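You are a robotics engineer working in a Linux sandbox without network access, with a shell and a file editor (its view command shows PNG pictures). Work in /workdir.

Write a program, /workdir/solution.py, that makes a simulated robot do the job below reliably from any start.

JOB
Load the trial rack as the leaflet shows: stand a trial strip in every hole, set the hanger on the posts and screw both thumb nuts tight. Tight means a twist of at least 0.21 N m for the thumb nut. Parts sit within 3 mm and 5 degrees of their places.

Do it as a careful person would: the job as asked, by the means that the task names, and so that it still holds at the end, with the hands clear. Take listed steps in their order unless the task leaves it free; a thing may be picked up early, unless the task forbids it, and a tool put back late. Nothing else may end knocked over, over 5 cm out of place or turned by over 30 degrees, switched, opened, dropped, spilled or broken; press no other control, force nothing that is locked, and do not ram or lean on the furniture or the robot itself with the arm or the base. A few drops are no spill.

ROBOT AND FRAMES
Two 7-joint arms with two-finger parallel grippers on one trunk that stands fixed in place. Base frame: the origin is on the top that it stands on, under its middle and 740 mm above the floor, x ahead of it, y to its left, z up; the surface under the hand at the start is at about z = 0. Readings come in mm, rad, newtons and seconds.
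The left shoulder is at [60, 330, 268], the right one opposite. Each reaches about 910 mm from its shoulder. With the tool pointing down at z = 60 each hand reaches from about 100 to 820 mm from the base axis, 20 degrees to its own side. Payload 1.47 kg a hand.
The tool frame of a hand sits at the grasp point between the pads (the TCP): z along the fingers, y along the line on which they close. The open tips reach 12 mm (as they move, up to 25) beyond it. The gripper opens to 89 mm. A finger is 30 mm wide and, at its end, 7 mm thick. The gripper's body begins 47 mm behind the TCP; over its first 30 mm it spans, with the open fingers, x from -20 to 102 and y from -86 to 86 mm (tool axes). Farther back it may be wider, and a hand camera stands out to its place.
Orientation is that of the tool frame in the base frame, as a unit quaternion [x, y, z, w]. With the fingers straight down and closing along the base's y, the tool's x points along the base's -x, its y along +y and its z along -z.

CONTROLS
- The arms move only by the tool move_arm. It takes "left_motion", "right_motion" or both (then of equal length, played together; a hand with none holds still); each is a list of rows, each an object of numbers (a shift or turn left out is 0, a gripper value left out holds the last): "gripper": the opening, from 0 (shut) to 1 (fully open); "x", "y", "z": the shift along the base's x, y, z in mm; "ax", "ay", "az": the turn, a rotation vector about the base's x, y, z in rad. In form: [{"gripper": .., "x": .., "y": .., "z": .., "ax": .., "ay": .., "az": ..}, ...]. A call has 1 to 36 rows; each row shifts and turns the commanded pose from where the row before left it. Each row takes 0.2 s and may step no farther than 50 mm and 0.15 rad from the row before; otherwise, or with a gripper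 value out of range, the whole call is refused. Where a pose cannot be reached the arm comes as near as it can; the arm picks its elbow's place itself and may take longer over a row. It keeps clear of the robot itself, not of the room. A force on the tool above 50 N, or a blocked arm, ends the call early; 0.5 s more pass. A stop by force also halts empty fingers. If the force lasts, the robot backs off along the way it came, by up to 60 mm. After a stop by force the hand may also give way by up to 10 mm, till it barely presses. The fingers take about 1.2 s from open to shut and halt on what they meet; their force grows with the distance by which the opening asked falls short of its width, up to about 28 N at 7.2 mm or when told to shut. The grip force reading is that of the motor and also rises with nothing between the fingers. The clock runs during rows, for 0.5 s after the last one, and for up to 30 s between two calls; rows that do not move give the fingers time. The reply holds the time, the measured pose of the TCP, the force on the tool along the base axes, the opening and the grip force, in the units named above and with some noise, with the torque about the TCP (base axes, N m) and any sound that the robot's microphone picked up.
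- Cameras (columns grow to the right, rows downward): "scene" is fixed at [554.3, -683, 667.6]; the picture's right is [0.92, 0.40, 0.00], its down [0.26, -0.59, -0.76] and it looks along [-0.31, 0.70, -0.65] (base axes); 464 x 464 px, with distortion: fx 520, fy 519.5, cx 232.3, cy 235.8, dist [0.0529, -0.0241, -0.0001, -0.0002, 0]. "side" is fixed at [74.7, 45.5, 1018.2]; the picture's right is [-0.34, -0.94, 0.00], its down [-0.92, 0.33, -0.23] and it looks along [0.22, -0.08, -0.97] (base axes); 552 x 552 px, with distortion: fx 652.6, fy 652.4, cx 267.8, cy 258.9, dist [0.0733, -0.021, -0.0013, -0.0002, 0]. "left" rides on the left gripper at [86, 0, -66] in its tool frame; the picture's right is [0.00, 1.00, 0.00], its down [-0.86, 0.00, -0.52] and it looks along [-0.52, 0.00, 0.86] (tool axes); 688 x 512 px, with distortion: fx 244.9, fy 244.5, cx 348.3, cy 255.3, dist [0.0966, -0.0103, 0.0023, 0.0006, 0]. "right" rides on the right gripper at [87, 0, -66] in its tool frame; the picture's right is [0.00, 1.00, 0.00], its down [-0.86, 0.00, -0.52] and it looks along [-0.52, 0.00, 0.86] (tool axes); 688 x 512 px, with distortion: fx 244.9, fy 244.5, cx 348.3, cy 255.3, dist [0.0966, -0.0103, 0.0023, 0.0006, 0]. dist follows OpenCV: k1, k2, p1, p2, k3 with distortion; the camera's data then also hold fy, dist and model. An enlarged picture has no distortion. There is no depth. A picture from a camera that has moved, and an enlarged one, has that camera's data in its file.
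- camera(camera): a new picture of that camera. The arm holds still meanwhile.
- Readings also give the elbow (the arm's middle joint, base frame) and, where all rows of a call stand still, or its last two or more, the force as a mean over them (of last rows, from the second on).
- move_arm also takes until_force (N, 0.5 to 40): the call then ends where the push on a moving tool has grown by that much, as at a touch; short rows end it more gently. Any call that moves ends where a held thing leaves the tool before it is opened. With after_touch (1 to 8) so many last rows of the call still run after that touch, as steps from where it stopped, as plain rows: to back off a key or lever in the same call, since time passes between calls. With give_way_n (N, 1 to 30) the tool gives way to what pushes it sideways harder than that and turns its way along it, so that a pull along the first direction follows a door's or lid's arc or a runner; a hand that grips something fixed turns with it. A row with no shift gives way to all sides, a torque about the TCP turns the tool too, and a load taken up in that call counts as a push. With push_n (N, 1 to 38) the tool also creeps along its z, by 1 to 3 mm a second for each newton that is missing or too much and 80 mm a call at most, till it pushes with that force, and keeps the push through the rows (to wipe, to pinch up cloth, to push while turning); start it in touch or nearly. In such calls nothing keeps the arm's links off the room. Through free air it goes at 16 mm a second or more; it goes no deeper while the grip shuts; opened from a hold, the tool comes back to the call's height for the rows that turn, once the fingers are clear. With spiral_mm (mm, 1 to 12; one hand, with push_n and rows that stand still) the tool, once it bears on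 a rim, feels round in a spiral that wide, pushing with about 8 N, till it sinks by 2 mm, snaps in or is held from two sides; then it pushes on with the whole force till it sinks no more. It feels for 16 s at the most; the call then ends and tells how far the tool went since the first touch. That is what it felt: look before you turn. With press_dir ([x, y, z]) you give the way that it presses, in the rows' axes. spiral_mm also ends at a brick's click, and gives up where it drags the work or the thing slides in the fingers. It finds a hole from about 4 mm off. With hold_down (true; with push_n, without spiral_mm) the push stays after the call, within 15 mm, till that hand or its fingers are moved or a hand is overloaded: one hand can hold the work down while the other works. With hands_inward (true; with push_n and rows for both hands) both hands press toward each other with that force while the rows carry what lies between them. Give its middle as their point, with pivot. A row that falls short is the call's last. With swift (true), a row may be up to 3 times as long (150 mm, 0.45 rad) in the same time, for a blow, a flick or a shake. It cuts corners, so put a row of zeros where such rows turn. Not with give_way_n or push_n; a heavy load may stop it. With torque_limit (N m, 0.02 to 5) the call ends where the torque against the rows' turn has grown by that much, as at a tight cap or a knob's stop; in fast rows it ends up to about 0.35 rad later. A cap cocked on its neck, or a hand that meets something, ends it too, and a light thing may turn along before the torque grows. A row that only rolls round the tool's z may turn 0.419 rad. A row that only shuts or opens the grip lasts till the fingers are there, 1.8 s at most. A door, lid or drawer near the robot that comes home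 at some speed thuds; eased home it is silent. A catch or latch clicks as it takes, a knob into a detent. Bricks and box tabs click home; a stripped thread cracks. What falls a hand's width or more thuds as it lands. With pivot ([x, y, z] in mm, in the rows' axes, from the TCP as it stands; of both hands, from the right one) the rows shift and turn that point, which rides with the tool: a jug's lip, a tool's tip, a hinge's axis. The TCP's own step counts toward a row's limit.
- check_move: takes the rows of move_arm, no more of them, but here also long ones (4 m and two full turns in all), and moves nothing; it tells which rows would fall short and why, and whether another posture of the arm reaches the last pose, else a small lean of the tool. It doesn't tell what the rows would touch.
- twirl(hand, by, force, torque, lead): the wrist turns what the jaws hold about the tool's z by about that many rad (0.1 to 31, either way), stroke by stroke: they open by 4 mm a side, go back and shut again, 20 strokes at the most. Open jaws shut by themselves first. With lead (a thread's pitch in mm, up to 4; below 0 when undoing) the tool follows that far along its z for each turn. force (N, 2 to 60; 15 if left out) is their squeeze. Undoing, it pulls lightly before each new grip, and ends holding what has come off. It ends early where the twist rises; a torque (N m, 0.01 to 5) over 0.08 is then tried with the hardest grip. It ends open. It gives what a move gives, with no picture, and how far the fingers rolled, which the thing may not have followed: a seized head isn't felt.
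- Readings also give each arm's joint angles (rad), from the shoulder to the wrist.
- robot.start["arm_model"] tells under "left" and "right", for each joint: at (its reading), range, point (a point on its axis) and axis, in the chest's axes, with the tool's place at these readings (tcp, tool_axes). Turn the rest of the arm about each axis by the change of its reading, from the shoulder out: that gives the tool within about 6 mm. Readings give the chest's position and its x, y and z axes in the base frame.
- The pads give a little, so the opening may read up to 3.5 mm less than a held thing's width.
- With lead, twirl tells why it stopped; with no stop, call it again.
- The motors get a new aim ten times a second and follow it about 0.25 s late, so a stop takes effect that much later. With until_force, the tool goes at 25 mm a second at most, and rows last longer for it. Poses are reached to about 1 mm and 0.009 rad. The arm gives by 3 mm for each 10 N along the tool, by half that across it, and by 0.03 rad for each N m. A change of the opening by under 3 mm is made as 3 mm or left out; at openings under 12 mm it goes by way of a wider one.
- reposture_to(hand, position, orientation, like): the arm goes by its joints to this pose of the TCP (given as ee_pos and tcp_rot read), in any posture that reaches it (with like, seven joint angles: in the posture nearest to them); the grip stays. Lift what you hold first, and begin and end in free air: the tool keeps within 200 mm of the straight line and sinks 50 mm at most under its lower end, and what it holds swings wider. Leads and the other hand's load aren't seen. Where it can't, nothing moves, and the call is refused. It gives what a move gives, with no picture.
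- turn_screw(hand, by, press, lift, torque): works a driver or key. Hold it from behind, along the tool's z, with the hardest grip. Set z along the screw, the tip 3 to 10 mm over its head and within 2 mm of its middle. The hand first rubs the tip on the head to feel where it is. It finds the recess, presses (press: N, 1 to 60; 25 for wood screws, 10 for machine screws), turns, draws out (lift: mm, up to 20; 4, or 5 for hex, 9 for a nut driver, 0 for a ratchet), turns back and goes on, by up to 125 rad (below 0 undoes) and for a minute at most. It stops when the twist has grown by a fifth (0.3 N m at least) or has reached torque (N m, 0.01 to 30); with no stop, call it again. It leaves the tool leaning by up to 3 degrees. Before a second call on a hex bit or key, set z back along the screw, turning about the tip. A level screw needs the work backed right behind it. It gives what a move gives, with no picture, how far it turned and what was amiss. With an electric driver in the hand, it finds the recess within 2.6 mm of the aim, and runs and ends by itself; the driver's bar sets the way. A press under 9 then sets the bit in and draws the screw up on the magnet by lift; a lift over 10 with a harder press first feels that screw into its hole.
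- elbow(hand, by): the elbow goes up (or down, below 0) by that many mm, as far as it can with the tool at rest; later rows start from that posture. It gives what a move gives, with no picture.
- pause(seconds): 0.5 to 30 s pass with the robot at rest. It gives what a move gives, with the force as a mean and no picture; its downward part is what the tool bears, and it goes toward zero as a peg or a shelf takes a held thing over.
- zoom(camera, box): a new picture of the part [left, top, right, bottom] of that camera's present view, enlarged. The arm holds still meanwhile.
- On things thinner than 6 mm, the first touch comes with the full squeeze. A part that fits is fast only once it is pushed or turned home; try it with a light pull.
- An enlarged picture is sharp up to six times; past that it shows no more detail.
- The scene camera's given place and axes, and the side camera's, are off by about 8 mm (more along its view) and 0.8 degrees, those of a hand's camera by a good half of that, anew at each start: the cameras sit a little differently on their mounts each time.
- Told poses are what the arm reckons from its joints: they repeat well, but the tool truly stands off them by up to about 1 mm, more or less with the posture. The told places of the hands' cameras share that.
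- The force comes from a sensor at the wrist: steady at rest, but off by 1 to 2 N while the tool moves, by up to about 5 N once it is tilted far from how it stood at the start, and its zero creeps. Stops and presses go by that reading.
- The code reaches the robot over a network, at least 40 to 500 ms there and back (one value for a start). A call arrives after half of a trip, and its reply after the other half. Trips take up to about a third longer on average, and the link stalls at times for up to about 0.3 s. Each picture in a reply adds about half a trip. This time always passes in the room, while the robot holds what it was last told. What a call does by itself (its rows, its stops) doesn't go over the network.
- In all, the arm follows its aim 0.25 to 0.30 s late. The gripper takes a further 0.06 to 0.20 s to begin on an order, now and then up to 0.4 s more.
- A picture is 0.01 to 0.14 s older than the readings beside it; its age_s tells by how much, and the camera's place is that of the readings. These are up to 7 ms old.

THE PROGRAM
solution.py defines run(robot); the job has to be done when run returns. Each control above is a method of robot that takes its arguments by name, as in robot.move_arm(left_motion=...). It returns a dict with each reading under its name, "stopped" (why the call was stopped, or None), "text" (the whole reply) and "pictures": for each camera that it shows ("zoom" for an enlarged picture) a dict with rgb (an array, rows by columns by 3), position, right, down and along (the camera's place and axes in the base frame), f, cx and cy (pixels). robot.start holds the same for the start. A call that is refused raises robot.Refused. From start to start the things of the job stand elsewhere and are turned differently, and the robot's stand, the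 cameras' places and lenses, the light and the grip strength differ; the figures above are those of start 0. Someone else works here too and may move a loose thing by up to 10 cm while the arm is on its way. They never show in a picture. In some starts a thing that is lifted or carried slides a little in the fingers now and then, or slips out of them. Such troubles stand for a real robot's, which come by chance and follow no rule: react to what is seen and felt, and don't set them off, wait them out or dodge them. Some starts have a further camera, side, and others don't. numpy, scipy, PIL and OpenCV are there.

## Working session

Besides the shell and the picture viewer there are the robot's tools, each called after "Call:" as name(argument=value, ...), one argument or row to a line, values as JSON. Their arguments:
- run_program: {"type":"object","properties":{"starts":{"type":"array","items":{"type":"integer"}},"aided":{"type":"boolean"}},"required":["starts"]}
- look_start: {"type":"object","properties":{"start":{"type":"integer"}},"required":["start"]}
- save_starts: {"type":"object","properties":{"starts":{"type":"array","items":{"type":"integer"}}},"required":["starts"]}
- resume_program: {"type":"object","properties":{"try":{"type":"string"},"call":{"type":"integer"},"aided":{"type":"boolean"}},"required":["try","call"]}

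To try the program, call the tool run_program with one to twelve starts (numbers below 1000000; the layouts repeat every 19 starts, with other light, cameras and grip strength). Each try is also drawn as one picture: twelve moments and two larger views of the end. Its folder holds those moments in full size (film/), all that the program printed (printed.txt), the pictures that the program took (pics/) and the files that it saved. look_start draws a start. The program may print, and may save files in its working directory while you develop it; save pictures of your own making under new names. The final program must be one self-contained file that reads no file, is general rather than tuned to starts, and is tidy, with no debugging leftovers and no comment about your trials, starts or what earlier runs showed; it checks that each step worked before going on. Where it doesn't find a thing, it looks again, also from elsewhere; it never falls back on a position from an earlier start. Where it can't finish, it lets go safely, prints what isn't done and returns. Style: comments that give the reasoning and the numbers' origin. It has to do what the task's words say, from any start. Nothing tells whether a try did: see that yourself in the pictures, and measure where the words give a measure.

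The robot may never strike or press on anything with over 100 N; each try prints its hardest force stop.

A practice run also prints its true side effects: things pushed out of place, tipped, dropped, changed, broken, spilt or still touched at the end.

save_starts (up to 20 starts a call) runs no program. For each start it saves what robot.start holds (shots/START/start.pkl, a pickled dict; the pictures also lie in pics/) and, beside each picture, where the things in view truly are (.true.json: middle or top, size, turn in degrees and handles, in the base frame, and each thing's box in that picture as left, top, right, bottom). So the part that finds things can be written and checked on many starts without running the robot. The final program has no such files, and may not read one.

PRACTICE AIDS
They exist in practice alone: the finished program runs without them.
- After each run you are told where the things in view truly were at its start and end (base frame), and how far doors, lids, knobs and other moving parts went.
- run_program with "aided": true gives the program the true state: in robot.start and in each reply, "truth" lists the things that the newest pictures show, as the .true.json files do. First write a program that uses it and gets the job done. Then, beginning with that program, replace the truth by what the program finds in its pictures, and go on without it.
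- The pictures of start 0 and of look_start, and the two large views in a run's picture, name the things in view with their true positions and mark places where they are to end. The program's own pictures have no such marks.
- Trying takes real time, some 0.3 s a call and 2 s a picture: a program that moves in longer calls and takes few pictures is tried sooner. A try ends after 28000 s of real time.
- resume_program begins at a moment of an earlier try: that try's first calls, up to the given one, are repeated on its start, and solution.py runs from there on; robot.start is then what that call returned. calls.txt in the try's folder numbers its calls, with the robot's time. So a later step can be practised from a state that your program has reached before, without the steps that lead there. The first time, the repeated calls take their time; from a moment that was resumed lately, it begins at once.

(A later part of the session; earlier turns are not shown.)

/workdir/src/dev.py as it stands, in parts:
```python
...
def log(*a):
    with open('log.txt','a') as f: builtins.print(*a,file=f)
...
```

Call:
run_program(
  starts=[89,90,91,92,93,94,81,82,83,86,88,77],
  aided=true,
)

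```text
start 89: the program ran to its end; ended at 1651 s after 981 calls; force stops 0; side effects: none; picture: runs/025_start89/film.png
truly, at the start (base frame, mm): trial strip middle [198.0, 114.0, 14.0], turned -91.0 degrees; trial strip middle [232.0, 111.0, 14.0], turned -90.0 degrees; trial strip middle [266.0, 112.0, 14.0], turned -89.0 degrees; trial strip middle [300.0, 118.0, 14.0], turned -85.0 degrees; trial strip middle [335.0, 117.0, 14.0], turned -89.0 degrees; trial strip middle [368.0, 111.0, 14.0], turned -89.0 degrees; trial strip middle [402.0, 120.0, 14.0], turned -85.0 degrees; trial strip middle [215.0, -358.0, 14.0], turned -93.0 degrees; trial strip middle [249.0, -358.0, 14.0], turned -93.0 degrees; trial strip middle [287.0, -353.0, 14.0], turned -89.0 degrees; trial strip middle [317.0, -353.0, 14.0], turned -95.0 degrees; trial strip middle [351.0, -353.0, 14.0], turned -95.0 degrees; trial strip middle [385.0, -353.0, 14.0], turned -90.0 degrees; rack hanger middle [131.0, -179.0, 66.0], turned -95.0 degrees; thumb nut middle [169.0, 10.0, 7.0], turned 76.0 degrees; thumb nut middle [392.0, -218.0, 7.0], turned -73.0 degrees
truly, at the end (base frame, mm): trial strip middle [293.0, -186.0, 60.0], turned -77.0 degrees; trial strip middle [294.0, -163.0, 60.0], turned -77.0 degrees; trial strip middle [293.0, -141.0, 60.0], turned -77.0 degrees; trial strip middle [293.0, -120.0, 60.0], turned -77.0 degrees; trial strip middle [294.0, -97.0, 60.0], turned -76.0 degrees; trial strip middle [295.0, -75.0, 60.0], turned -77.0 degrees; trial strip middle [295.0, -53.0, 60.0], turned -77.0 degrees; trial strip middle [317.0, -65.0, 60.0], turned 102.0 degrees; trial strip middle [317.0, -86.0, 60.0], turned 103.0 degrees;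 trial strip middle [316.0, -109.0, 60.0], turned 103.0 degrees; trial strip middle [316.0, -131.0, 60.0], turned 103.0 degrees; trial strip middle [315.0, -152.0, 60.0], turned 103.0 degrees; trial strip middle [315.0, -174.0, 60.0], turned 103.0 degrees; rack hanger middle [306.0, -119.0, 178.0], turned -90.0 degrees; thumb nut middle [304.0, -212.0, 122.0], turned -79.0 degrees; thumb nut middle [306.0, -26.0, 122.0], turned 14.0 degrees
[668] Trying again: the nut has moved.
[679] Trying again: the nut is not where it was seen.
[695] Trying again: the hand met something on its way to a part.
[979] Done: the rack is loaded and both nuts are tight.
real 2116 s

start 90: the program ran to its end; ended at 1594 s after 851 calls; force stops 0; side effects: none; picture: runs/025_start90/film.png
truly, at the start (base frame, mm): trial strip middle [248.0, 314.0, 14.0], turned -91.0 degrees; trial strip middle [283.0, 308.0, 14.0], turned -87.0 degrees; trial strip middle [316.0, 312.0, 14.0], turned -89.0 degrees; trial strip middle [350.0, 318.0, 14.0], turned -85.0 degrees; trial strip middle [392.0, 314.0, 14.0], turned -83.0 degrees; trial strip middle [418.0, 311.0, 14.0], turned -89.0 degrees; trial strip middle [452.0, 320.0, 14.0], turned -85.0 degrees; trial strip middle [265.0, -158.0, 14.0], turned -93.0 degrees; trial strip middle [299.0, -158.0, 14.0], turned -93.0 degrees; trial strip middle [333.0, -156.0, 14.0], turned -85.0 degrees; trial strip middle [371.0, -153.0, 14.0], turned -96.0 degrees; trial strip middle [401.0, -153.0, 14.0], turned -95.0 degrees; trial strip middle [435.0, -153.0, 14.0], turned -90.0 degrees; rack hanger middle [249.0, 63.0, 66.0], turned -93.0 degrees; thumb nut middle [183.0, 269.0, 7.0], turned -177.0 degrees; thumb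 nut middle [140.0, 49.0, 7.0], turned 104.0 degrees
truly, at the end (base frame, mm): trial strip middle [344.0, 13.0, 60.0], turned -148.0 degrees; trial strip middle [345.0, 36.0, 60.0], turned -148.0 degrees; trial strip middle [344.0, 58.0, 60.0], turned -148.0 degrees; trial strip middle [345.0, 80.0, 60.0], turned -149.0 degrees; trial strip middle [345.0, 102.0, 60.0], turned -148.0 degrees; trial strip middle [344.0, 123.0, 60.0], turned -90.0 degrees; trial strip middle [344.0, 146.0, 60.0], turned -147.0 degrees; trial strip middle [367.0, 135.0, 60.0], turned 17.0 degrees; trial strip middle [366.0, 113.0, 60.0], turned 19.0 degrees; trial strip middle [367.0, 92.0, 60.0], turned 17.0 degrees; trial strip middle [367.0, 69.0, 60.0], turned 17.0 degrees; trial strip middle [367.0, 47.0, 60.0], turned 17.0 degrees; trial strip middle [366.0, 25.0, 60.0], turned 18.0 degrees; rack hanger middle [355.0, 80.0, 178.0], turned -91.0 degrees; thumb nut middle [355.0, -13.0, 122.0], turned 78.0 degrees; thumb nut middle [356.0, 173.0, 122.0], turned 16.0 degrees
[477] Trying again: the strip was not gripped squarely.
[496] Trying again: the strip was not gripped squarely.
[849] Done: the rack is loaded and both nuts are tight.
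real 2035 s

start 91: the program ran to its end; ended at 1642 s after 879 calls; force stops 1, the hardest at 55 N; side effects: none; picture: runs/025_start91/film.png
truly, at the start (base frame, mm): trial strip middle [198.0, 164.0, 14.0], turned -91.0 degrees; trial strip middle [231.0, 159.0, 14.0], turned -89.0 degrees; trial strip middle [266.0, 162.0, 14.0], turned -89.0 degrees; trial strip middle [300.0, 168.0, 14.0], turned -85.0 degrees; trial strip middle [336.0, 166.0, 14.0], turned -91.0 degrees; trial strip middle [368.0, 161.0, 14.0], turned -89.0 degrees; trial strip middle [402.0, 170.0, 14.0], turned -85.0 degrees; trial strip middle [215.0, -308.0, 14.0], turned -93.0 degrees; trial strip middle [249.0, -308.0, 14.0], turned -93.0 degrees; trial strip middle [283.0, -305.0, 14.0], turned -89.0 degrees; trial strip middle [311.0, -307.0, 14.0], turned -93.0 degrees; trial strip middle [351.0, -303.0, 14.0], turned -95.0 degrees; trial strip middle [385.0, -303.0, 14.0], turned -90.0 degrees; rack hanger middle [171.0, -41.0, 66.0], turned 97.0 degrees; thumb nut middle [363.0, 303.0, 7.0], turned -29.0 degrees; thumb nut middle [69.0, -163.0, 7.0], turned -72.0 degrees
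truly, at the end (base frame, mm): trial strip middle [293.0, -135.0, 60.0], turned -77.0 degrees; trial strip middle [293.0, -113.0, 60.0], turned -75.0 degrees; trial strip middle [294.0, -90.0, 60.0], turned -76.0 degrees; trial strip middle [293.0, -69.0, 60.0], turned -72.0 degrees; trial strip middle [294.0, -48.0, 60.0], turned -67.0 degrees; trial strip middle [294.0, -25.0, 60.0], turned -70.0 degrees; trial strip middle [294.0, -3.0, 60.0], turned -73.0 degrees; trial strip middle [316.0, -15.0, 60.0], turned 100.0 degrees; trial strip middle [316.0, -37.0, 60.0], turned 112.0 degrees; trial strip middle [316.0, -59.0, 60.0], turned 104.0 degrees; trial strip middle [315.0, -81.0, 60.0], turned 103.0 degrees; trial strip middle [315.0, -103.0, 60.0], turned 110.0 degrees; trial strip middle [315.0, -125.0, 60.0], turned 105.0 degrees; rack hanger middle [305.0, -69.0, 178.0], turned -91.0 degrees; thumb nut middle [304.0, -162.0, 122.0], turned -136.0 degrees; thumb nut middle [306.0, 24.0, 122.0], turned -52.0 degrees
[220] Trying again: the hand met something on its way to a part.
[762] Trying again: the left hand did not arrive.
[877] Done: the rack is loaded and both nuts are tight.
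real 2227 s

start 92: the program ran to its end; ended at 1747 s after 862 calls; force stops 0; side effects: none; picture: runs/025_start92/film.png
truly, at the start (base frame, mm): trial strip middle [147.0, 113.0, 14.0], turned -91.0 degrees; trial strip middle [182.0, 111.0, 14.0], turned -90.0 degrees; trial strip middle [216.0, 112.0, 14.0], turned -89.0 degrees; trial strip middle [250.0, 118.0, 14.0], turned -85.0 degrees; trial strip middle [284.0, 117.0, 14.0], turned -87.0 degrees; trial strip middle [318.0, 111.0, 14.0], turned -89.0 degrees; trial strip middle [352.0, 120.0, 14.0], turned -85.0 degrees; trial strip middle [170.0, -359.0, 14.0], turned -92.0 degrees; trial strip middle [199.0, -358.0, 14.0], turned -93.0 degrees; trial strip middle [238.0, -355.0, 14.0], turned -84.0 degrees; trial strip middle [267.0, -353.0, 14.0], turned -95.0 degrees; trial strip middle [301.0, -353.0, 14.0], turned -95.0 degrees; trial strip middle [355.0, -353.0, 14.0], turned -83.0 degrees; rack hanger middle [140.0, -55.0, 66.0], turned -90.0 degrees; thumb nut middle [69.0, -217.0, 7.0], turned 76.0 degrees; thumb nut middle [377.0, -177.0, 7.0], turned -99.0 degrees
truly, at the end (base frame, mm): trial strip middle [243.0, -164.0, 60.0], turned -68.0 degrees; trial strip middle [242.0, -141.0, 60.0], turned -67.0 degrees; trial strip middle [243.0, -120.0, 60.0], turned -68.0 degrees; trial strip middle [243.0, -97.0, 60.0], turned -68.0 degrees; trial strip middle [243.0, -76.0, 60.0], turned -68.0 degrees; trial strip middle [243.0, -53.0, 60.0], turned -68.0 degrees; trial strip middle [266.0, -64.0, 60.0], turned -67.0 degrees; trial strip middle [265.0, -86.0, 60.0], turned 113.0 degrees; trial strip middle [266.0, -109.0, 60.0], turned 120.0 degrees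; trial strip middle [265.0, -130.0, 60.0], turned 114.0 degrees; trial strip middle [265.0, -152.0, 60.0], turned 113.0 degrees; trial strip middle [265.0, -175.0, 60.0], turned 113.0 degrees; trial strip middle [243.0, -186.0, 60.0], turned 112.0 degrees; rack hanger middle [254.0, -120.0, 178.0], turned -90.0 degrees; thumb nut middle [254.0, -212.0, 122.0], turned -80.0 degrees; thumb nut middle [255.0, -26.0, 122.0], turned -35.0 degrees
[660] Trying again: the hanger is not where it was seen.
[860] Done: the rack is loaded and both nuts are tight.
real 2142 s

start 93: the program ran to its end; ended at 1562 s after 830 calls; force stops 0; side effects: none; picture: runs/025_start93/film.png
truly, at the start (base frame, mm): trial strip middle [198.0, 164.0, 14.0], turned -91.0 degrees; trial strip middle [232.0, 161.0, 14.0], turned -90.0 degrees; trial strip middle [266.0, 162.0, 14.0], turned -89.0 degrees; trial strip middle [300.0, 168.0, 14.0], turned -85.0 degrees; trial strip middle [334.0, 167.0, 14.0], turned -87.0 degrees; trial strip middle [368.0, 161.0, 14.0], turned -89.0 degrees; trial strip middle [402.0, 170.0, 14.0], turned -85.0 degrees; trial strip middle [215.0, -308.0, 14.0], turned -93.0 degrees; trial strip middle [249.0, -308.0, 14.0], turned -93.0 degrees; trial strip middle [276.0, -306.0, 14.0], turned -95.0 degrees; trial strip middle [317.0, -303.0, 14.0], turned -95.0 degrees; trial strip middle [351.0, -303.0, 14.0], turned -95.0 degrees; trial strip middle [385.0, -303.0, 14.0], turned -90.0 degrees; rack hanger middle [176.0, -61.0, 66.0], turned 89.0 degrees; thumb nut middle [407.0, 34.0, 7.0], turned -97.0 degrees; thumb nut middle [68.0, -180.0, 7.0], turned -90.0 degrees
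truly, at the end (base frame, mm): trial strip middle [293.0, -135.0, 60.0], turned -38.0 degrees; trial strip middle [293.0, -112.0, 60.0], turned -38.0 degrees; trial strip middle [293.0, -92.0, 60.0], turned -36.0 degrees; trial strip middle [294.0, -69.0, 60.0], turned -38.0 degrees; trial strip middle [293.0, -48.0, 60.0], turned -37.0 degrees; trial strip middle [293.0, -26.0, 60.0], turned -38.0 degrees; trial strip middle [293.0, -2.0, 60.0], turned -38.0 degrees; trial strip middle [316.0, -14.0, 60.0], turned -179.0 degrees; trial strip middle [315.0, -36.0, 60.0], turned -92.0 degrees; trial strip middle [315.0, -58.0, 60.0], turned 176.0 degrees; trial strip middle [315.0, -81.0, 60.0], turned 173.0 degrees; trial strip middle [315.0, -102.0, 60.0], turned 175.0 degrees; trial strip middle [315.0, -123.0, 60.0], turned 129.0 degrees; rack hanger middle [304.0, -70.0, 178.0], turned -90.0 degrees; thumb nut middle [304.0, 24.0, 122.0], turned -149.0 degrees; thumb nut middle [304.0, -162.0, 122.0], turned 167.0 degrees
[828] Done: the rack is loaded and both nuts are tight.
real 2087 s

start 94: the program ran to its end; ended at 1576 s after 907 calls; force stops 0; side effects: none; picture: runs/025_start94/film.png
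truly, at the start (base frame, mm): trial strip middle [198.0, 214.0, 14.0], turned -91.0 degrees; trial strip middle [225.0, 210.0, 14.0], turned -93.0 degrees; trial strip middle [266.0, 212.0, 14.0], turned -89.0 degrees; trial strip middle [300.0, 218.0, 14.0], turned -85.0 degrees; trial strip middle [334.0, 217.0, 14.0], turned -87.0 degrees; trial strip middle [368.0, 211.0, 14.0], turned -89.0 degrees; trial strip middle [402.0, 220.0, 14.0], turned -85.0 degrees; trial strip middle [210.0, -259.0, 14.0], turned -95.0 degrees; trial strip middle [249.0, -258.0, 14.0], turned -93.0 degrees; trial strip middle [283.0, -255.0, 14.0], turned -89.0 degrees; trial strip middle [317.0, -253.0, 14.0], turned -95.0 degrees; trial strip middle [351.0, -253.0, 14.0], turned -95.0 degrees; trial strip middle [385.0, -253.0, 14.0], turned -90.0 degrees; rack hanger middle [183.0, -39.0, 66.0], turned 68.0 degrees; thumb nut middle [428.0, -4.0, 7.0], turned -7.0 degrees; thumb nut middle [93.0, 112.0, 7.0], turned -152.0 degrees
truly, at the end (base frame, mm): trial strip middle [293.0, -85.0, 60.0], turned -178.0 degrees; trial strip middle [293.0, -63.0, 60.0], turned -178.0 degrees; trial strip middle [294.0, -42.0, 60.0], turned -178.0 degrees; trial strip middle [294.0, -20.0, 60.0], turned -179.0 degrees; trial strip middle [294.0, 2.0, 60.0], turned -178.0 degrees; trial strip middle [294.0, 25.0, 60.0], turned -178.0 degrees; trial strip middle [294.0, 47.0, 60.0], turned -177.0 degrees; trial strip middle [316.0, 36.0, 60.0], turned 0.0 degrees; trial strip middle [316.0, 14.0, 60.0], turned 2.0 degrees; trial strip middle [315.0, -9.0, 60.0], turned 2.0 degrees; trial strip middle [316.0, -31.0, 60.0], turned 2.0 degrees; trial strip middle [315.0, -53.0, 60.0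], turned 2.0 degrees; trial strip middle [315.0, -76.0, 60.0], turned 93.0 degrees; rack hanger middle [305.0, -20.0, 178.0], turned -91.0 degrees; thumb nut middle [305.0, 74.0, 122.0], turned 57.0 degrees; thumb nut middle [304.0, -112.0, 122.0], turned 90.0 degrees
[585] Trying again: the part slipped out of the right hand.
[904] Done: the rack is loaded and both nuts are tight.
real 2041 s

start 81: the program ran to its end; ended at 2061 s after 1300 calls; force stops 1, the hardest at 50 N; side effects: none; picture: runs/025_start81/film.png
truly, at the start (base frame, mm): trial strip middle [198.0, 214.0, 14.0], turned -91.0 degrees; trial strip middle [232.0, 211.0, 14.0], turned -90.0 degrees; trial strip middle [266.0, 212.0, 14.0], turned -89.0 degrees; trial strip middle [307.0, 214.0, 14.0], turned -86.0 degrees; trial strip middle [334.0, 217.0, 14.0], turned -87.0 degrees; trial strip middle [360.0, 211.0, 14.0], turned -91.0 degrees; trial strip middle [392.0, 220.0, 14.0], turned -81.0 degrees; trial strip middle [210.0, -261.0, 14.0], turned -89.0 degrees; trial strip middle [247.0, -255.0, 14.0], turned -86.0 degrees; trial strip middle [283.0, -255.0, 14.0], turned -89.0 degrees; trial strip middle [317.0, -253.0, 14.0], turned -95.0 degrees; trial strip middle [351.0, -253.0, 14.0], turned -95.0 degrees; trial strip middle [385.0, -253.0, 14.0], turned -90.0 degrees; rack hanger middle [199.0, -34.0, 66.0], turned -86.0 degrees; thumb nut middle [107.0, -183.0, 7.0], turned -178.0 degrees; thumb nut middle [96.0, 95.0, 7.0], turned -130.0 degrees
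truly, at the end (base frame, mm): trial strip middle [293.0, -85.0, 60.0], turned 45.0 degrees; trial strip middle [293.0, -64.0, 60.0], turned 45.0 degrees; trial strip middle [294.0, -42.0, 60.0], turned 45.0 degrees; trial strip middle [294.0, -19.0, 60.0], turned 45.0 degrees; trial strip middle [294.0, 3.0, 60.0], turned 46.0 degrees; trial strip middle [294.0, 24.0, 60.0], turned 46.0 degrees; trial strip middle [294.0, 47.0, 60.0], turned 46.0 degrees; trial strip middle [317.0, 36.0, 60.0], turned -128.0 degrees; trial strip middle [316.0, 14.0, 60.0], turned -131.0 degrees; trial strip middle [315.0, -8.0, 60.0], turned -132.0 degrees; trial strip middle [316.0, -31.0, 60.0], turned -131.0 degrees; trial strip middle [315.0, -52.0, 60.0], turned -126.0 degrees; trial strip middle [315.0, -74.0, 60.0], turned -131.0 degrees; rack hanger middle [305.0, -20.0, 178.0], turned -91.0 degrees; thumb nut middle [304.0, -112.0, 122.0], turned 69.0 degrees; thumb nut middle [306.0, 74.0, 122.0], turned -40.0 degrees
[963] Trying again: the nut did not go into place.
[1161] Trying again: the nut did not go into place.
[1171] Trying again: the left hand did not arrive.
[1298] Done: the rack is loaded and both nuts are tight.
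real 2839 s

start 82: the program ran to its end; ended at 1750 s after 947 calls; force stops 0; side effects: none; picture: runs/025_start82/film.png
truly, at the start (base frame, mm): trial strip middle [256.0, 165.0, 14.0], turned -94.0 degrees; trial strip middle [291.0, 157.0, 14.0], turned -89.0 degrees; trial strip middle [316.0, 162.0, 14.0], turned -89.0 degrees; trial strip middle [355.0, 164.0, 14.0], turned -88.0 degrees; trial strip middle [384.0, 166.0, 14.0], turned -87.0 degrees; trial strip middle [418.0, 161.0, 14.0], turned -89.0 degrees; trial strip middle [452.0, 170.0, 14.0], turned -85.0 degrees; trial strip middle [251.0, -312.0, 14.0], turned -95.0 degrees; trial strip middle [299.0, -308.0, 14.0], turned -93.0 degrees; trial strip middle [333.0, -305.0, 14.0], turned -89.0 degrees; trial strip middle [367.0, -303.0, 14.0], turned -95.0 degrees; trial strip middle [401.0, -303.0, 14.0], turned -95.0 degrees; trial strip middle [435.0, -303.0, 14.0], turned -90.0 degrees; rack hanger middle [230.0, -100.0, 66.0], turned -89.0 degrees; thumb nut middle [259.0, 41.0, 7.0], turned 20.0 degrees; thumb nut middle [159.0, -91.0, 7.0], turned 71.0 degrees
truly, at the end (base frame, mm): trial strip middle [344.0, -136.0, 60.0], turned 126.0 degrees; trial strip middle [343.0, -115.0, 60.0], turned 127.0 degrees; trial strip middle [344.0, -93.0, 60.0], turned 126.0 degrees; trial strip middle [344.0, -70.0, 60.0], turned 126.0 degrees; trial strip middle [345.0, -48.0, 60.0], turned 127.0 degrees; trial strip middle [345.0, -26.0, 60.0], turned 126.0 degrees; trial strip middle [345.0, -4.0, 60.0], turned 127.0 degrees; trial strip middle [366.0, -15.0, 60.0], turned -50.0 degrees; trial strip middle [367.0, -38.0, 60.0], turned -50.0 degrees;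 trial strip middle [366.0, -60.0, 60.0], turned -50.0 degrees; trial strip middle [366.0, -81.0, 60.0], turned -50.0 degrees; trial strip middle [365.0, -104.0, 60.0], turned -50.0 degrees; trial strip middle [366.0, -126.0, 60.0], turned -50.0 degrees; rack hanger middle [355.0, -72.0, 178.0], turned -90.0 degrees; thumb nut middle [356.0, 22.0, 122.0], turned -44.0 degrees; thumb nut middle [355.0, -164.0, 122.0], turned -1.0 degrees
[281] Trying again: the hand met something on its way to a part.
[945] Done: the rack is loaded and both nuts are tight.
real 2337 s

start 83: the program ran to its end; ended at 1650 s after 936 calls; force stops 0; side effects: none; picture: runs/025_start83/film.png
truly, at the start (base frame, mm): trial strip middle [248.0, 264.0, 14.0], turned -91.0 degrees; trial strip middle [282.0, 261.0, 14.0], turned -90.0 degrees; trial strip middle [308.0, 265.0, 14.0], turned -88.0 degrees; trial strip middle [350.0, 268.0, 14.0], turned -85.0 degrees; trial strip middle [384.0, 267.0, 14.0], turned -87.0 degrees; trial strip middle [418.0, 261.0, 14.0], turned -89.0 degrees; trial strip middle [452.0, 270.0, 14.0], turned -85.0 degrees; trial strip middle [248.0, -209.0, 14.0], turned -91.0 degrees; trial strip middle [277.0, -205.0, 14.0], turned -98.0 degrees; trial strip middle [333.0, -205.0, 14.0], turned -89.0 degrees; trial strip middle [367.0, -203.0, 14.0], turned -95.0 degrees; trial strip middle [401.0, -203.0, 14.0], turned -95.0 degrees; trial strip middle [435.0, -203.0, 14.0], turned -90.0 degrees; rack hanger middle [251.0, 37.0, 66.0], turned -89.0 degrees; thumb nut middle [196.0, 195.0, 7.0], turned -29.0 degrees; thumb nut middle [489.0, -77.0, 7.0], turned -12.0 degrees
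truly, at the end (base frame, mm): trial strip middle [343.0, -36.0, 60.0], turned -118.0 degrees; trial strip middle [345.0, -14.0, 60.0], turned 148.0 degrees; trial strip middle [344.0, 8.0, 60.0], turned 146.0 degrees; trial strip middle [344.0, 31.0, 60.0], turned 147.0 degrees; trial strip middle [344.0, 54.0, 60.0], turned 145.0 degrees; trial strip middle [344.0, 74.0, 60.0], turned 146.0 degrees; trial strip middle [344.0, 97.0, 60.0], turned 144.0 degrees; trial strip middle [367.0, 85.0, 60.0], turned -34.0 degrees; trial strip middle [367.0, 64.0, 60.0], turned -32.0 degrees; trial strip middle [365.0, 42.0, 60.0], turned -32.0 degrees; trial strip middle [366.0, 19.0, 60.0], turned 91.0 degrees; trial strip middle [366.0, -2.0, 60.0], turned -32.0 degrees; trial strip middle [366.0, -25.0, 60.0], turned -32.0 degrees; rack hanger middle [355.0, 30.0, 178.0], turned -91.0 degrees; thumb nut middle [355.0, -62.0, 122.0], turned -95.0 degrees; thumb nut middle [356.0, 124.0, 122.0], turned 37.0 degrees
[752] Trying again: the hand met something on its way to a part.
[768] Trying again: the hand met something on its way to a part.
[785] Trying again: the hand met something on its way to a part.
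[802] Trying again: the hand met something on its way to a part.
[819] Trying again: the hand met something on its way to a part.
[836] Trying again: the hand met something on its way to a part.
[933] Done: the rack is loaded and both nuts are tight.
real 2081 s

start 86: the program ran to its end; ended at 2005 s after 1057 calls; force stops 7, the hardest at 56 N; side effects: none; picture: runs/025_start86/film.png
truly, at the start (base frame, mm): trial strip middle [248.0, 314.0, 14.0], turned -91.0 degrees; trial strip middle [282.0, 311.0, 14.0], turned -90.0 degrees; trial strip middle [316.0, 312.0, 14.0], turned -89.0 degrees; trial strip middle [350.0, 318.0, 14.0], turned -85.0 degrees; trial strip middle [384.0, 317.0, 14.0], turned -87.0 degrees; trial strip middle [417.0, 309.0, 14.0], turned -88.0 degrees; trial strip middle [452.0, 320.0, 14.0], turned -85.0 degrees; trial strip middle [249.0, -160.0, 14.0], turned -100.0 degrees; trial strip middle [299.0, -158.0, 14.0], turned -93.0 degrees; trial strip middle [333.0, -155.0, 14.0], turned -89.0 degrees; trial strip middle [367.0, -153.0, 14.0], turned -95.0 degrees; trial strip middle [401.0, -153.0, 14.0], turned -95.0 degrees; trial strip middle [435.0, -153.0, 14.0], turned -90.0 degrees; rack hanger middle [205.0, 54.0, 66.0], turned 64.0 degrees; thumb nut middle [377.0, 429.0, 7.0], turned 70.0 degrees; thumb nut middle [462.0, 88.0, 7.0], turned -5.0 degrees
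truly, at the end (base frame, mm): trial strip middle [344.0, 36.0, 60.0], turned 97.0 degrees; trial strip middle [344.0, 59.0, 60.0], turned 97.0 degrees; trial strip middle [344.0, 81.0, 60.0], turned 97.0 degrees; trial strip middle [344.0, 103.0, 60.0], turned 97.0 degrees; trial strip middle [344.0, 124.0, 60.0], turned 97.0 degrees; trial strip middle [414.0, 309.0, 15.0], turned -88.0 degrees; trial strip middle [344.0, 146.0, 60.0], turned 97.0 degrees; trial strip middle [366.0, 135.0, 60.0], turned -83.0 degrees; trial strip middle [366.0, 114.0, 60.0], turned -83.0 degrees; trial strip middle [366.0, 91.0, 60.0], turned -83.0 degrees; trial strip middle [366.0, 69.0, 60.0], turned -82.0 degrees; trial strip middle [366.0, 47.0, 60.0], turned 90.0 degrees; trial strip middle [366.0, 24.0, 60.0], turned 91.0 degrees; rack hanger middle [205.0, 54.0, 66.0], turned 64.0 degrees; thumb nut middle [377.0, 429.0, 7.0], turned 70.0 degrees; thumb nut middle [462.0, 88.0, 7.0], turned -5.0 degrees
[337] Trying again: the strip was not gripped squarely.
[348] Trying again: the strip is not where it was seen.
[395] Trying again: the strip is not where it was seen.
[440] Trying again: the strip is not where it was seen.
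[485] Trying again: the strip is not where it was seen.
[534] Trying again: the strip is not where it was seen.
[550] Trying again: the hand met something on its way to a part.
[649] Trying again: the right hand did not arrive.
[663] Trying again: the left hand did not arrive.
[724] Trying again: the left hand did not arrive.
[791] Trying again: the left hand did not arrive.
[855] Trying again: the right hand did not arrive.
[920] Trying again: the left hand did not arrive.
[986] Trying again: the left hand did not arrive.
[1050] Trying again: the right hand did not arrive.
[1055] Stopped, because it failed again and again. Not done: strip 13, the hanger, putting on the left nut, tightening the left nut, putting on the right nut, tightening the right nut.
real 2246 s

start 88: the program ran to its end; ended at 1607 s after 975 calls; force stops 0; side effects: none; picture: runs/025_start88/film.png
truly, at the start (base frame, mm): trial strip middle [248.0, 264.0, 14.0], turned -91.0 degrees; trial strip middle [282.0, 261.0, 14.0], turned -90.0 degrees; trial strip middle [316.0, 262.0, 14.0], turned -89.0 degrees; trial strip middle [350.0, 268.0, 14.0], turned -85.0 degrees; trial strip middle [384.0, 267.0, 14.0], turned -87.0 degrees; trial strip middle [418.0, 261.0, 14.0], turned -89.0 degrees; trial strip middle [452.0, 270.0, 14.0], turned -85.0 degrees; trial strip middle [265.0, -208.0, 14.0], turned -93.0 degrees; trial strip middle [299.0, -208.0, 14.0], turned -93.0 degrees; trial strip middle [333.0, -205.0, 14.0], turned -89.0 degrees; trial strip middle [367.0, -203.0, 14.0], turned -95.0 degrees; trial strip middle [401.0, -203.0, 14.0], turned -95.0 degrees; trial strip middle [451.0, -204.0, 14.0], turned -86.0 degrees; rack hanger middle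 [134.0, -104.0, 66.0], turned 16.0 degrees; thumb nut middle [221.0, 145.0, 7.0], turned 170.0 degrees; thumb nut middle [411.0, -284.0, 7.0], turned -107.0 degrees
truly, at the end (base frame, mm): trial strip middle [343.0, -36.0, 60.0], turned -165.0 degrees; trial strip middle [344.0, -14.0, 60.0], turned -166.0 degrees; trial strip middle [344.0, 7.0, 60.0], turned -167.0 degrees; trial strip middle [345.0, 30.0, 60.0], turned -166.0 degrees; trial strip middle [344.0, 52.0, 60.0], turned -165.0 degrees; trial strip middle [344.0, 74.0, 60.0], turned -166.0 degrees; trial strip middle [345.0, 96.0, 60.0], turned -167.0 degrees; trial strip middle [366.0, 85.0, 60.0], turned 12.0 degrees; trial strip middle [366.0, 64.0, 60.0], turned 14.0 degrees; trial strip middle [365.0, 41.0, 60.0], turned 14.0 degrees; trial strip middle [366.0, 20.0, 60.0], turned 12.0 degrees; trial strip middle [366.0, -3.0, 60.0], turned 13.0 degrees; trial strip middle [366.0, -25.0, 60.0], turned 13.0 degrees; rack hanger middle [355.0, 31.0, 178.0], turned -91.0 degrees; thumb nut middle [356.0, 123.0, 122.0], turned 143.0 degrees; thumb nut middle [354.0, -63.0, 122.0], turned -172.0 degrees
[736] Trying again: the nut has moved.
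[973] Done: the rack is loaded and both nuts are tight.
real 2073 s

start 77: the program ran to its end; ended at 1693 s after 877 calls; force stops 0; side effects: none; picture: runs/025_start77/film.png
truly, at the start (base frame, mm): trial strip middle [198.0, 214.0, 14.0], turned -91.0 degrees; trial strip middle [232.0, 211.0, 14.0], turned -90.0 degrees; trial strip middle [266.0, 212.0, 14.0], turned -89.0 degrees; trial strip middle [300.0, 218.0, 14.0], turned -85.0 degrees; trial strip middle [342.0, 217.0, 14.0], turned -86.0 degrees; trial strip middle [368.0, 211.0, 14.0], turned -89.0 degrees; trial strip middle [402.0, 220.0, 14.0], turned -85.0 degrees; trial strip middle [220.0, -259.0, 14.0], turned -90.0 degrees; trial strip middle [249.0, -258.0, 14.0], turned -93.0 degrees; trial strip middle [283.0, -255.0, 14.0], turned -89.0 degrees; trial strip middle [317.0, -253.0, 14.0], turned -95.0 degrees; trial strip middle [351.0, -253.0, 14.0], turned -95.0 degrees; trial strip middle [385.0, -253.0, 14.0], turned -90.0 degrees; rack hanger middle [169.0, -38.0, 66.0], turned -88.0 degrees; thumb nut middle [148.0, 144.0, 7.0], turned 66.0 degrees; thumb nut middle [109.0, -233.0, 7.0], turned 107.0 degrees
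truly, at the end (base frame, mm): trial strip middle [292.0, -86.0, 60.0], turned 122.0 degrees; trial strip middle [294.0, -65.0, 60.0], turned 123.0 degrees; trial strip middle [293.0, -43.0, 60.0], turned 122.0 degrees; trial strip middle [293.0, -21.0, 60.0], turned 123.0 degrees; trial strip middle [293.0, 1.0, 60.0], turned 123.0 degrees; trial strip middle [294.0, 24.0, 60.0], turned 123.0 degrees; trial strip middle [294.0, 46.0, 60.0], turned 123.0 degrees; trial strip middle [316.0, 35.0, 60.0], turned -33.0 degrees; trial strip middle [315.0, 13.0, 60.0], turned -35.0 degrees; trial strip middle [315.0, -9.0, 60.0], turned -35.0 degrees; trial strip middle [315.0, -32.0, 60.0], turned -35.0 degrees; trial strip middle [315.0, -54.0, 60.0], turned -33.0 degrees; trial strip middle [315.0, -76.0, 60.0], turned -36.0 degrees; rack hanger middle [304.0, -22.0, 178.0], turned -90.0 degrees; thumb nut middle [305.0, 72.0, 122.0], turned 60.0 degrees; thumb nut middle [304.0, -114.0, 122.0], turned -17.0 degrees
[594] Trying again: the part slipped out of the right hand.
[875] Done: the rack is loaded and both nuts are tight.
real 2103 s
```

```bash
cd /workdir/runs; cat > ../L.sh <<'E'
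L(){ awk -v a=$2 -v b=$3 '$1 ~ /^[0-9]+$/{n=$1} n>=a&&n<=b' /workdir/runs/$1/log.txt | grep -v "rest<\|straighten\|raise_elbow\|<park\|check .* ok\| 60.0) " | sed 's/ q [-0-9.,]* el [-0-9 ]*/ /; s/Tz [-0-9.]* //; s/<pick_up<[a-z_]*//; s/STOP stopped in row \([0-9]*\) ([a-z ]*): the force on the tool changed.*/TOUCH/; s/  */ /g' | cut -c1-${4:-260}; }
E
. ../L.sh; L 025_start86 328 352; L 025_start86 528 551; L 025_start86 630 665; echo; L 025_start90 468 520
```

```text
328 645 L move<travel [418.3 304.4 198.2] 93.1 [0.2 0.2] F 0.4 -0.5 0.2 op 14.7 
330 ZOOM 44 left look<find_near
 fit strip [416.89 307.47 15.26] yaw 91.7 d [ 1.6 -0.48 5.26 0. 0. -1.33] share 1.00
331 652 L feel<reach_in [415.8 306.8 87.1] 91.6 [0.1 0.2] F 0.1 0.1 0.2 op 14.7 
333 ZOOM 45 left look
 fit strip [417.04 307.57 15.72] yaw 91.7 d [ 0.09 -0.15 0.47 0. 0. -0.01] share 0.98
334 655 L move [417.4 306.7 84. ] 91.6 [0.1 0.1] F 0.1 -0.1 0.2 op 14.7 
335 658 L feel<reach_in [417.7 307.2 38.1] 91.6 [-0.3 -0.2] F -0.3 0.0 1.1 op 15.3 TOUCH
336 660 L grip [418. 307.4 39.5] 91.6 [-0.2 -0.3] F -0.6 -0.1 3.3 op 0.0 
337 661 L grip [417.9 307.3 37.8] 91.6 [-0.2 -0.2] F 0.3 -0.3 -0.1 op 14.7 
PRINT Trying again: the strip was not gripped squarely.
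340 669 L move<travel<strip_stands [342.9 121.5 199.5] 90.0 [ 0. -0.2] F 0.0 -0.1 0.0 op 14.7 
342 ZOOM 46 left look<strip_stands
 T trial strip (414.0, 309.0, 15.0) -88.0 90
346 680 L move<travel [416.2 307.8 203.9] -88.5 [0.2 0.2] F -0.1 -0.5 -0.1 op 14.7 
348 ZOOM 47 left look<find_near
 fit strip [412.95 307.7 14.69] yaw 91.8 d [ 1.43 0.92 -0.56 0. 0. -1.19] share 0.48
 fit strip [383.29 316.62 7.42] yaw 92.9 d [ 1.89 1.08 -7.83 0. 0. -0.09] share 0.88
PRINT Trying again: the strip is not where it was seen.
351 692 L move<travel<strip_stands [343.1 121.5 200.5] 90.1 [ 0.2 -0.1] F 0.0 0.0 -0.2 op 14.7 
528 ZOOM 70 right look<strip_stands
532 1039 L move<travel [282.4 305.2 198.1] 90.2 [-0. 0.2] F -0.1 -0.1 0.2 op 14.7 
534 ZOOM 71 left look<find_near
 fit strip [247.9 311.77 15.14] yaw 89.4 d [ 1.77 -0.9 5.14 0. 0. -0.6 ] share 1.00
PRINT Trying again: the strip is not where it was seen.
537 1049 L move<travel<strip_stands [343.6 34.4 199.4] 90.0 [-0.2 -0. ] F -0.2 -0.2 0.0 op 14.7 
539 ZOOM 72 left look<strip_stands
543 1058 L move<travel [247.4 311.5 202.2] 89.6 [0.1 0.1] F -0.2 -0.2 -0.1 op 14.7 
545 ZOOM 73 left look<find_near
 fit strip [247.94 311.92 15.32] yaw 89.3 d [ 0.14 -0.04 0.18 0. 0. -0.65] share 1.00
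546 1065 L feel<reach_in [247.7 311.5 87. ] 89.0 [-0. -0.2] F -0.2 -0.5 -0.1 op 14.7 
548 ZOOM 74 left look
 fit strip [248.03 312.35 15.77] yaw 89.5 d [ 0.43 -0.08 0.45 0. 0. 0.11] share 1.00
549 1068 L move [247.9 308.8 83.9] 89.6 [0. 0.3] F -0.2 -0.3 0.1 op 14.7 
550 1069 L feel<reach_in [248. 308.3 84. ] 89.6 [0. 0.3] F -0.2 -0.2 -0.2 op 14.7 
PRINT Trying again: the hand met something on its way to a part.
631 ZOOM 88 left look<overviews<note_leads<nl<next_leads
635 1229 R move<travel<overviews<note_leads<nl<next_leads [ 500.3 -329.7 329.7] -90.2 [ 0. -0.] F -0.3 -0.9 0.3 op 88.5 
637 ZOOM 89 right look<overviews<note_leads<nl<next_leads
638 1234 R move<travel<overviews<note_leads<nl<next_leads [ 469.5 -110.6 330.1] -90.1 [-0. -0.2] F -0.2 -1.0 0.2 op 88.5 
640 ZOOM 90 right look<overviews<note_leads<nl<next_leads
641 1240 R move<travel<overviews<note_leads<nl<next_leads [ 189.7 -109.9 330.1] -89.7 [0.2 0. ] F -0.2 -0.8 0.9 op 88.5 
644 ZOOM 91 right look<overviews<note_leads<nl<next_leads
 leads strip [[740, -51, 10], [741, 114, 10], [413, 306, 10], [322, 51, 10]]
649 1254 R move<travel [ 702.1 -132.7 193.1] -115.9 [17.1 -9.9] F -5.1 -2.2 1.3 op 13.2 STOP stopped in row 17 (right hand): the force on the tool passed its limit at 56 N (the readings are from after the stop); the commanded pose is now the measured one stops
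PRINT Trying again: the right hand did not arrive.
652 1264 L move<travel<strip_stands [343.6 12.4 200.6] 90.0 [ 0.2 -0. ] F -0.1 -0.4 -0.1 op 88.8 stops so far: 1, the hardest at 56 N
654 ZOOM 92 left look<strip_stands
657 check left left hand would fall short: row 7, 8, 9 (row 7: the arm is stretched; short by 52.0 mm and 0.035 rad; another posture of the arm reaches the last pose)
658 check left left hand would fall short: row 7, 8, 9 (row 7: the arm is stretched; short by 62.0 mm and 0.052 rad; no clear posture reaches the last pose from here; it does with the t
659 check left left hand would fall short: row 7, 8, 9, 10 (row 7: the arm is stretched; short by 79.0 mm and 0.087 rad; no clear posture reaches the last pose from here; it does with t
660 check left left hand would fall short: row 7, 8 (row 7: the arm is stretched; short by 42.0 mm and 0.035 rad; another posture of the arm reaches the last pose)
661 check left left hand would fall short: row 7, 8 (row 7: the arm is stretched; short by 33.0 mm and 0.017 rad; another posture of the arm reaches the last pose)
663 1277 L move<travel [653.9 149.4 187.6] 69.4 [-10.4 -28.9] F -13.9 5.7 20.3 op 16.8 stops so far: 1, the hardest at 56 N
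PRINT Trying again: the left hand did not arrive.
665 1286 L move<travel<strip_stands [343.3 12.7 200.8] 89.6 [0.4 0.4] F -0.4 -0.3 -0.1 op 14.7 stops so far: 1, the hardest at 56 N

468 839 L move<travel [283.9 303.8 197.5] 92.9 [ 0. -0.2] F 0.0 -0.4 0.8 op 14.8 
470 ZOOM 60 left look<find_near
 fit strip [283.88 307.91 15.08] yaw 92.9 d [ 1. 0.32 5.08 0. 0. -0.05] share 1.00
471 846 L feel<reach_in [283.8 307.9 88. ] 92.9 [-0.1 -0.1] F 0.3 -0.3 0.7 op 14.8 
473 ZOOM 61 left look
 fit strip [284.16 308.23 15.52] yaw 93.0 d [ 0.31 -0.29 0.44 0. 0. 0.07] share 1.00
474 848 L move [284.1 307.1 83.6] 92.9 [-0.1 -0.1] F 0.2 -0.5 0.5 op 14.8 
475 851 L feel<reach_in [284.6 307. 38.5] 92.9 [0.3 0.3] F 0.1 -0.4 1.4 op 14.8 TOUCH
476 853 L grip [284.9 306.7 39.8] 92.9 [0.2 0.2] F -0.7 -0.5 4.5 op 0.0 
477 854 L grip [284.7 306.7 39.9] 92.9 [0.3 0.3] F 0.1 -0.4 0.5 op 14.8 
PRINT Trying again: the strip was not gripped squarely.
480 862 L move<travel<strip_stands [345.7 37.3 200.3] 90.0 [ 0. -0.2] F 0.1 -0.7 0.7 op 14.8 
482 ZOOM 62 left look<strip_stands
 T trial strip (284.0, 308.0, 14.0) -87.0 0
486 873 L move<travel [284. 307.8 202.8] -87.2 [0.2 0. ] F 0.0 -0.5 0.5 op 14.8 
489 ZOOM 63 left look<find_near
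 fit strip [285.65 308.06 14.01] yaw 93.1 d [ 0.06 0.23 -1.07 0. 0. 0.08] share 0.96
490 882 L feel<reach_in [286.6 308. 88.4] -87.2 [0.2 0. ] F 0.2 -0.5 0.4 op 14.8 
492 ZOOM 64 left look
 fit strip [285.19 307.89 14.85] yaw 93.0 d [-0.15 0.47 0.85 0. 0. -0.03] share 1.00
493 884 L move [285.4 306.5 82.1] -86.7 [-0.3 -0.2] F 0.4 -0.5 0.2 op 14.8 
494 887 L feel<reach_in [285.4 306.4 38.3] -87.2 [-0.2 0.1] F 0.2 -0.6 1.1 op 14.8 TOUCH
495 889 L grip [285.9 306.7 39.5] -87.2 [-0.3 -0. ] F -0.9 -0.4 5.0 op 0.0 
496 891 L grip [285.8 306.8 39.7] -87.2 [-0.3 -0. ] F 0.0 -0.4 0.3 op 14.8 
PRINT Trying again: the strip was not gripped squarely.
500 903 L move<travel<strip_stands [343.6 35.4 200.6] 90.2 [0.2 0. ] F 0.1 -0.4 0.2 op 14.8 
502 ZOOM 65 left look<strip_stands
 T trial strip (286.0, 308.0, 14.0) -87.0 0
506 910 L move<travel [283.8 340.8 199.4] 93.3 [-9.9 -0.8] F 0.2 -0.2 0.2 op 14.8 
508 ZOOM 66 left look<find_near
 fit strip [286.85 308.68 16.13] yaw 93.0 d [ 1.55 -0.23 2.12 0. 0. -0.04] share 1.00
509 917 L feel<reach_in [285.9 321.2 86.9] 92.9 [-10.1 -0.6] F 0.2 -0.3 0.2 op 14.8 
511 ZOOM 67 left look
 fit strip [286.9 308.9 16.05] yaw 92.9 d [ 0.21 -0.06 -0.08 0. 0. -0.05] share 1.00
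512 919 L move [286. 319.2 83.2] 92.9 [-10.1 -0.6] F 0.5 -0.3 0.1 op 14.8 
513 922 L feel<reach_in [287.8 310.5 35.6] 92.9 [-10.1 -0.6] F 0.7 -0.2 0.6 op 14.8 TOUCH
514 924 L grip [287.5 310.4 35.5] 92.8 [-9.6 -0.4] F 0.3 -0.3 0.2 op 4.3 
515 929 L move<hand_over<stand_strip [330.9 210.3 247.7] 90.0 [-100.3 0. ] F 1.6 1.3 0.8 op 4.3 
516 934 R move<travel<hand_over<stand_strip [329.6 190.4 347.6] -90.0 [-0.2 -0.2] F -0.7 0.7 0.2 op 22.0 
517 937 R feel<hand_over<stand_strip [330.6 189.9 300.6] -90.0 [0.3 0.2] F -0.8 0.2 0.0 op 22.0 
518 938 R grip<hand_over<stand_strip [330.3 190.1 300.6] -90.0 [0.3 0.2] F -1.2 0.6 0.1 op 4.3 
519 939 L grip<hand_over<stand_strip [330.1 210.1 247.6] 90.1 [-100.4 -0. ] F 1.4 1.3 0.6 op 14.8 
520 941 R move<hand_over<stand_strip [329.9 90.6 302.1] -90.3 [-0.2 0.1] F -0.9 0.6 0.0 op 4.3 
```

```bash
cd /workdir/runs; . ../L.sh; L 025_start91 212 221; L 025_start91 750 764; echo; L 025_start82 272 282; echo;  L 025_start83 742 770;  echo; L 025_start81 1160 1173; echo; L 025_start94 582 592;  L 025_start77 590 600
```

```text
213 387 R move<travel [ 249.7 -303.5 197.8] -93.2 [-0.1 -0.1] F -0.1 0.3 -0.2 op 14.8 
215 ZOOM 32 right look<find_near
 fit strip [ 248.89 -307.62 15.48] yaw 86.6 d [-1.54 0.28 5.48 0. 0. -0.4 ] share 1.00
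216 393 R feel<reach_in [ 249. -307.3 87.4] -93.2 [ 0.2 -0. ] F -0.1 0.5 0.0 op 14.8 
218 ZOOM 33 right look
 fit strip [ 249.07 -307.66 15.21] yaw 86.6 d [-0.02 -0.18 -0.27 0. 0. 0. ] share 1.00
219 396 R move [ 249.3 -304.2 82.8] -93.2 [-0.5 0. ] F 0.0 0.3 -0.1 op 14.8 
220 397 R feel<reach_in [ 249.4 -303.9 80.1] -93.2 [-0.4 0.1] F 0.1 0.8 -0.1 op 14.8 
PRINT Trying again: the hand met something on its way to a part.
750 1374 R turn<tighten [305.1 23.5 143.2] 174.7 [-0.1 -0.7] F -0.7 1.0 -0.2 op 28.1 
751 1375 R turn<tighten [304.9 23.6 143.2] 170.7 [-0.2 -0.6] F -0.3 1.0 -0.4 op 28.1 
752 1376 R turn<tighten [305. 23.7 143.2] 166.4 [-0.3 -0.5] F -0.6 1.1 0.2 op 27.6 
753 1378 R turn<tighten [305. 23.8 143.1] 162.4 [-0.4 -0.5] F -0.6 0.6 0.1 op 27.6 
754 1379 R grip<tighten [305. 23.8 143.1] 162.4 [-0.4 -0.5] F -0.6 0.2 0.1 op 37.6 
755 1382 R move<travel<find_nut<nut_tight [305.2 23.7 209.7] 84.9 [ 0. -0.] F -0.6 0.1 -0.3 op 37.6 
757 ZOOM 87 right look<find_nut<nut_tight
 T rack hanger (306.0, -69.0, 178.0) -91.0 0
 T thumb nut (306.0, 24.0, 122.0) -52.0 0
 fit nut [306.18 24.04 128.7 ] yaw 0.0 d [ 0.88 0.68 -9.3 0. 0. 0. ] share 0.85
762 1396 L move<travel [608.1 117.8 229.3] 99.8 [-18.5 -6.1] F -1.2 0.3 1.7 op 44.9 STOP stopped in row 16 (left hand): the force on the tool passed its limit at 55 N (the readings are from after the stop); the commanded pose is now the measured one stops so f
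PRINT Trying again: the left hand did not arrive.

274 491 R move<travel [ 251.5 -309.5 197.7] -96.0 [-0.3 0. ] F 0.8 -1.1 -0.1 op 14.8 
276 ZOOM 37 right look<find_near
 fit strip [ 250.95 -313.49 14.45] yaw 84.5 d [-1.62 -0.3 4.45 0. 0. 0.46] share 1.00
277 498 R feel<reach_in [ 251.4 -313.4 87.8] -95.6 [0.2 0.1] F 1.0 -0.7 -0.2 op 14.8 
279 ZOOM 38 right look
 fit strip [ 250.89 -313.19 14.72] yaw 84.5 d [0.29 0.09 0.26 0. 0. 0.06] share 1.00
280 501 R move [ 251.5 -307.5 82.3] -95.5 [0.1 0.1] F 1.0 -1.2 0.0 op 14.8 
281 502 R feel<reach_in [ 251.2 -306.6 77. ] -95.5 [0. 0.2] F 1.2 -0.9 -0.1 op 14.8 
PRINT Trying again: the hand met something on its way to a part.

745 1261 L move<travel [198.1 196.8 196.9] -0.1 [0.1 0.2] F -0.1 0.9 -0.1 op 43.6 
747 ZOOM 83 left look<find_near
 fit nut [198.51 195.17 13.89] yaw -0.0 d [ 0.51 0.17 -0.11 0. 0. -0. ] share 1.00
748 1268 L feel<reach_in [198.1 194.3 81.5] 0.0 [0.1 0.2] F 0.0 0.5 0.1 op 43.6 
750 ZOOM 84 left look
 fit nut [198.27 194.95 14.09] yaw -0.0 d [-0.23 -0.22 0.2 0. 0. 0. ] share 1.00
751 1270 L move [198. 194.7 78.2] -0.0 [ 0.1 -0.1] F 0.0 0.7 -0.2 op 43.6 
752 1270 L feel<reach_in [197.8 194.8 78.1] -0.0 [ 0.1 -0.1] F 0.2 0.7 0.0 op 43.6 
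PRINT Trying again: the hand met something on its way to a part.
755 1281 L move<travel<find_nut [356.3 -63.8 210.5] -83.8 [0.1 0.1] F 0.2 0.8 0.1 op 36.8 
757 ZOOM 85 left look<find_nut
 fit nut [363.62 -66.9 139.66] yaw 0.0 d [ 6.78 -3.24 1.66 0. 0. 0. ] share 0.33
761 1292 L move<travel [198.3 194.8 196.4] 20.0 [-0.3 0.3] F -0.2 0.8 0.0 op 43.6 
763 ZOOM 86 left look<find_near
 fit nut [198.51 195.07 14.07] yaw 0.0 d [ 0. -0.1 0.18 0. 0. 0. ] share 1.00
764 1298 L feel<reach_in [198.6 195.2 82. ] 20.0 [ 0. -0.1] F -0.3 0.7 0.2 op 43.6 
766 ZOOM 87 left look
 fit nut [198.41 195.17 13.97] yaw -0.0 d [-0.1 0.1 -0.1 0. 0. -0. ] share 1.00
767 1300 L move [198.5 195.4 77.7] 20.0 [0.1 0. ] F -0.2 0.4 0.5 op 43.6 
768 1301 L feel<reach_in [198.5 195.4 77.8] 20.1 [ 0. -0.] F -0.1 0.6 0.4 op 43.6 
PRINT Trying again: the hand met something on its way to a part.

1161 1787 R move<seat<start_nut [ 310.8 -116.5 169.2] -36.8 [4.7 9.4] F 0.2 0.9 -1.6 op 26.0 
PRINT Trying again: the nut did not go into place.
1164 1797 R move<travel<put_back [ 112. -173. 75.4] 59.8 [-8.3 5. ] F 0.1 1.2 -1.4 op 26.0 
1165 1801 R sink<put_back [ 112.4 -172.8 27.5] 59.7 [-8.4 5.1] F 0.4 1.3 -0.5 op 26.0 TOUCH
1167 1804 R grip<put_back [ 112.4 -172.7 27.4] 59.7 [-8.9 5.1] F 0.1 1.1 -0.8 op 38.4 
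1171 1814 L move<travel [597.3 110.1 246.9] 100.5 [-20.4 -7.6] F -1.3 -0.6 2.8 op 68.8 STOP stopped in row 16 (left hand): the force on the tool passed its limit at 50 N (the readings are from after the stop); the commanded pose is now the measured one stops s
PRINT Trying again: the left hand did not arrive.

582 996 R feel<reach_in [181.9 -39.2 87. ] 158.4 [-0.1 -0.1] F 0.5 -0.4 -0.2 op 40.1 
583 997 R grip [181.7 -39.3 86.7] 158.4 [ 0. -0.6] F 0.7 -0.2 -0.1 op 16.0 
584 999 R move<travel<sight<seat<set_hanger [188.4 -35.6 240.4] 146.6 [-0. -0.1] F 0.6 -0.1 0.2 op 0.0 STOP stopped in row 6 (right hand): the held thing left the tool; the commanded pose is now the measured one heard: thud
PRINT Trying again: the part slipped out of the right hand.
588 1011 R move<travel<hanger_sits [354.5 -19.2 295.8] -0.5 [ 0.3 -0.1] F 0.3 -0.2 -0.2 op 0.0 
590 ZOOM 72 right look<hanger_sits
 T rack hanger (182.0, -38.0, 66.0) 68.0 0
 fit hanger [304.37 -19.53 113.87] yaw 89.6 d [-0.14 0.11 -1.13 -0. -0.73 -0.15] share 0.21
590 1088 R move [168.5 -38.7 167.5] -178.1 [ 0.3 -0.2] F 0.2 -0.5 0.2 op 40.0 
591 1092 R feel<reach_in [168.6 -39.5 87.1] -178.1 [-0.2 -0. ] F 0.2 -0.5 0.3 op 40.0 
592 1094 R grip [168.6 -39.4 87.3] -178.2 [-0.2 -0.1] F 0.3 -0.1 0.3 op 16.0 
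593 1096 R move<travel<sight<seat<set_hanger [250.8 -20.4 242.1] -179.2 [-0. 0.2] F 0.3 -0.2 0.2 op 0.0 STOP stopped in row 7 (right hand): the held thing left the tool; the commanded pose is now the measured one heard: thud
PRINT Trying again: the part slipped out of the right hand.
597 1110 R move<travel<hanger_sits [354.2 -20.4 294.8] -0.0 [-0.1 0.2] F 0.1 -0.5 0.3 op 0.0 
599 ZOOM 74 right look<hanger_sits
 T rack hanger (168.0, -31.0, 66.0) -87.0 0
 fit hanger [304.69 -20.36 113.71] yaw 90.4 d [-0.02 0.01 -1.29 -0. 0.41 0.17] share 0.23
```

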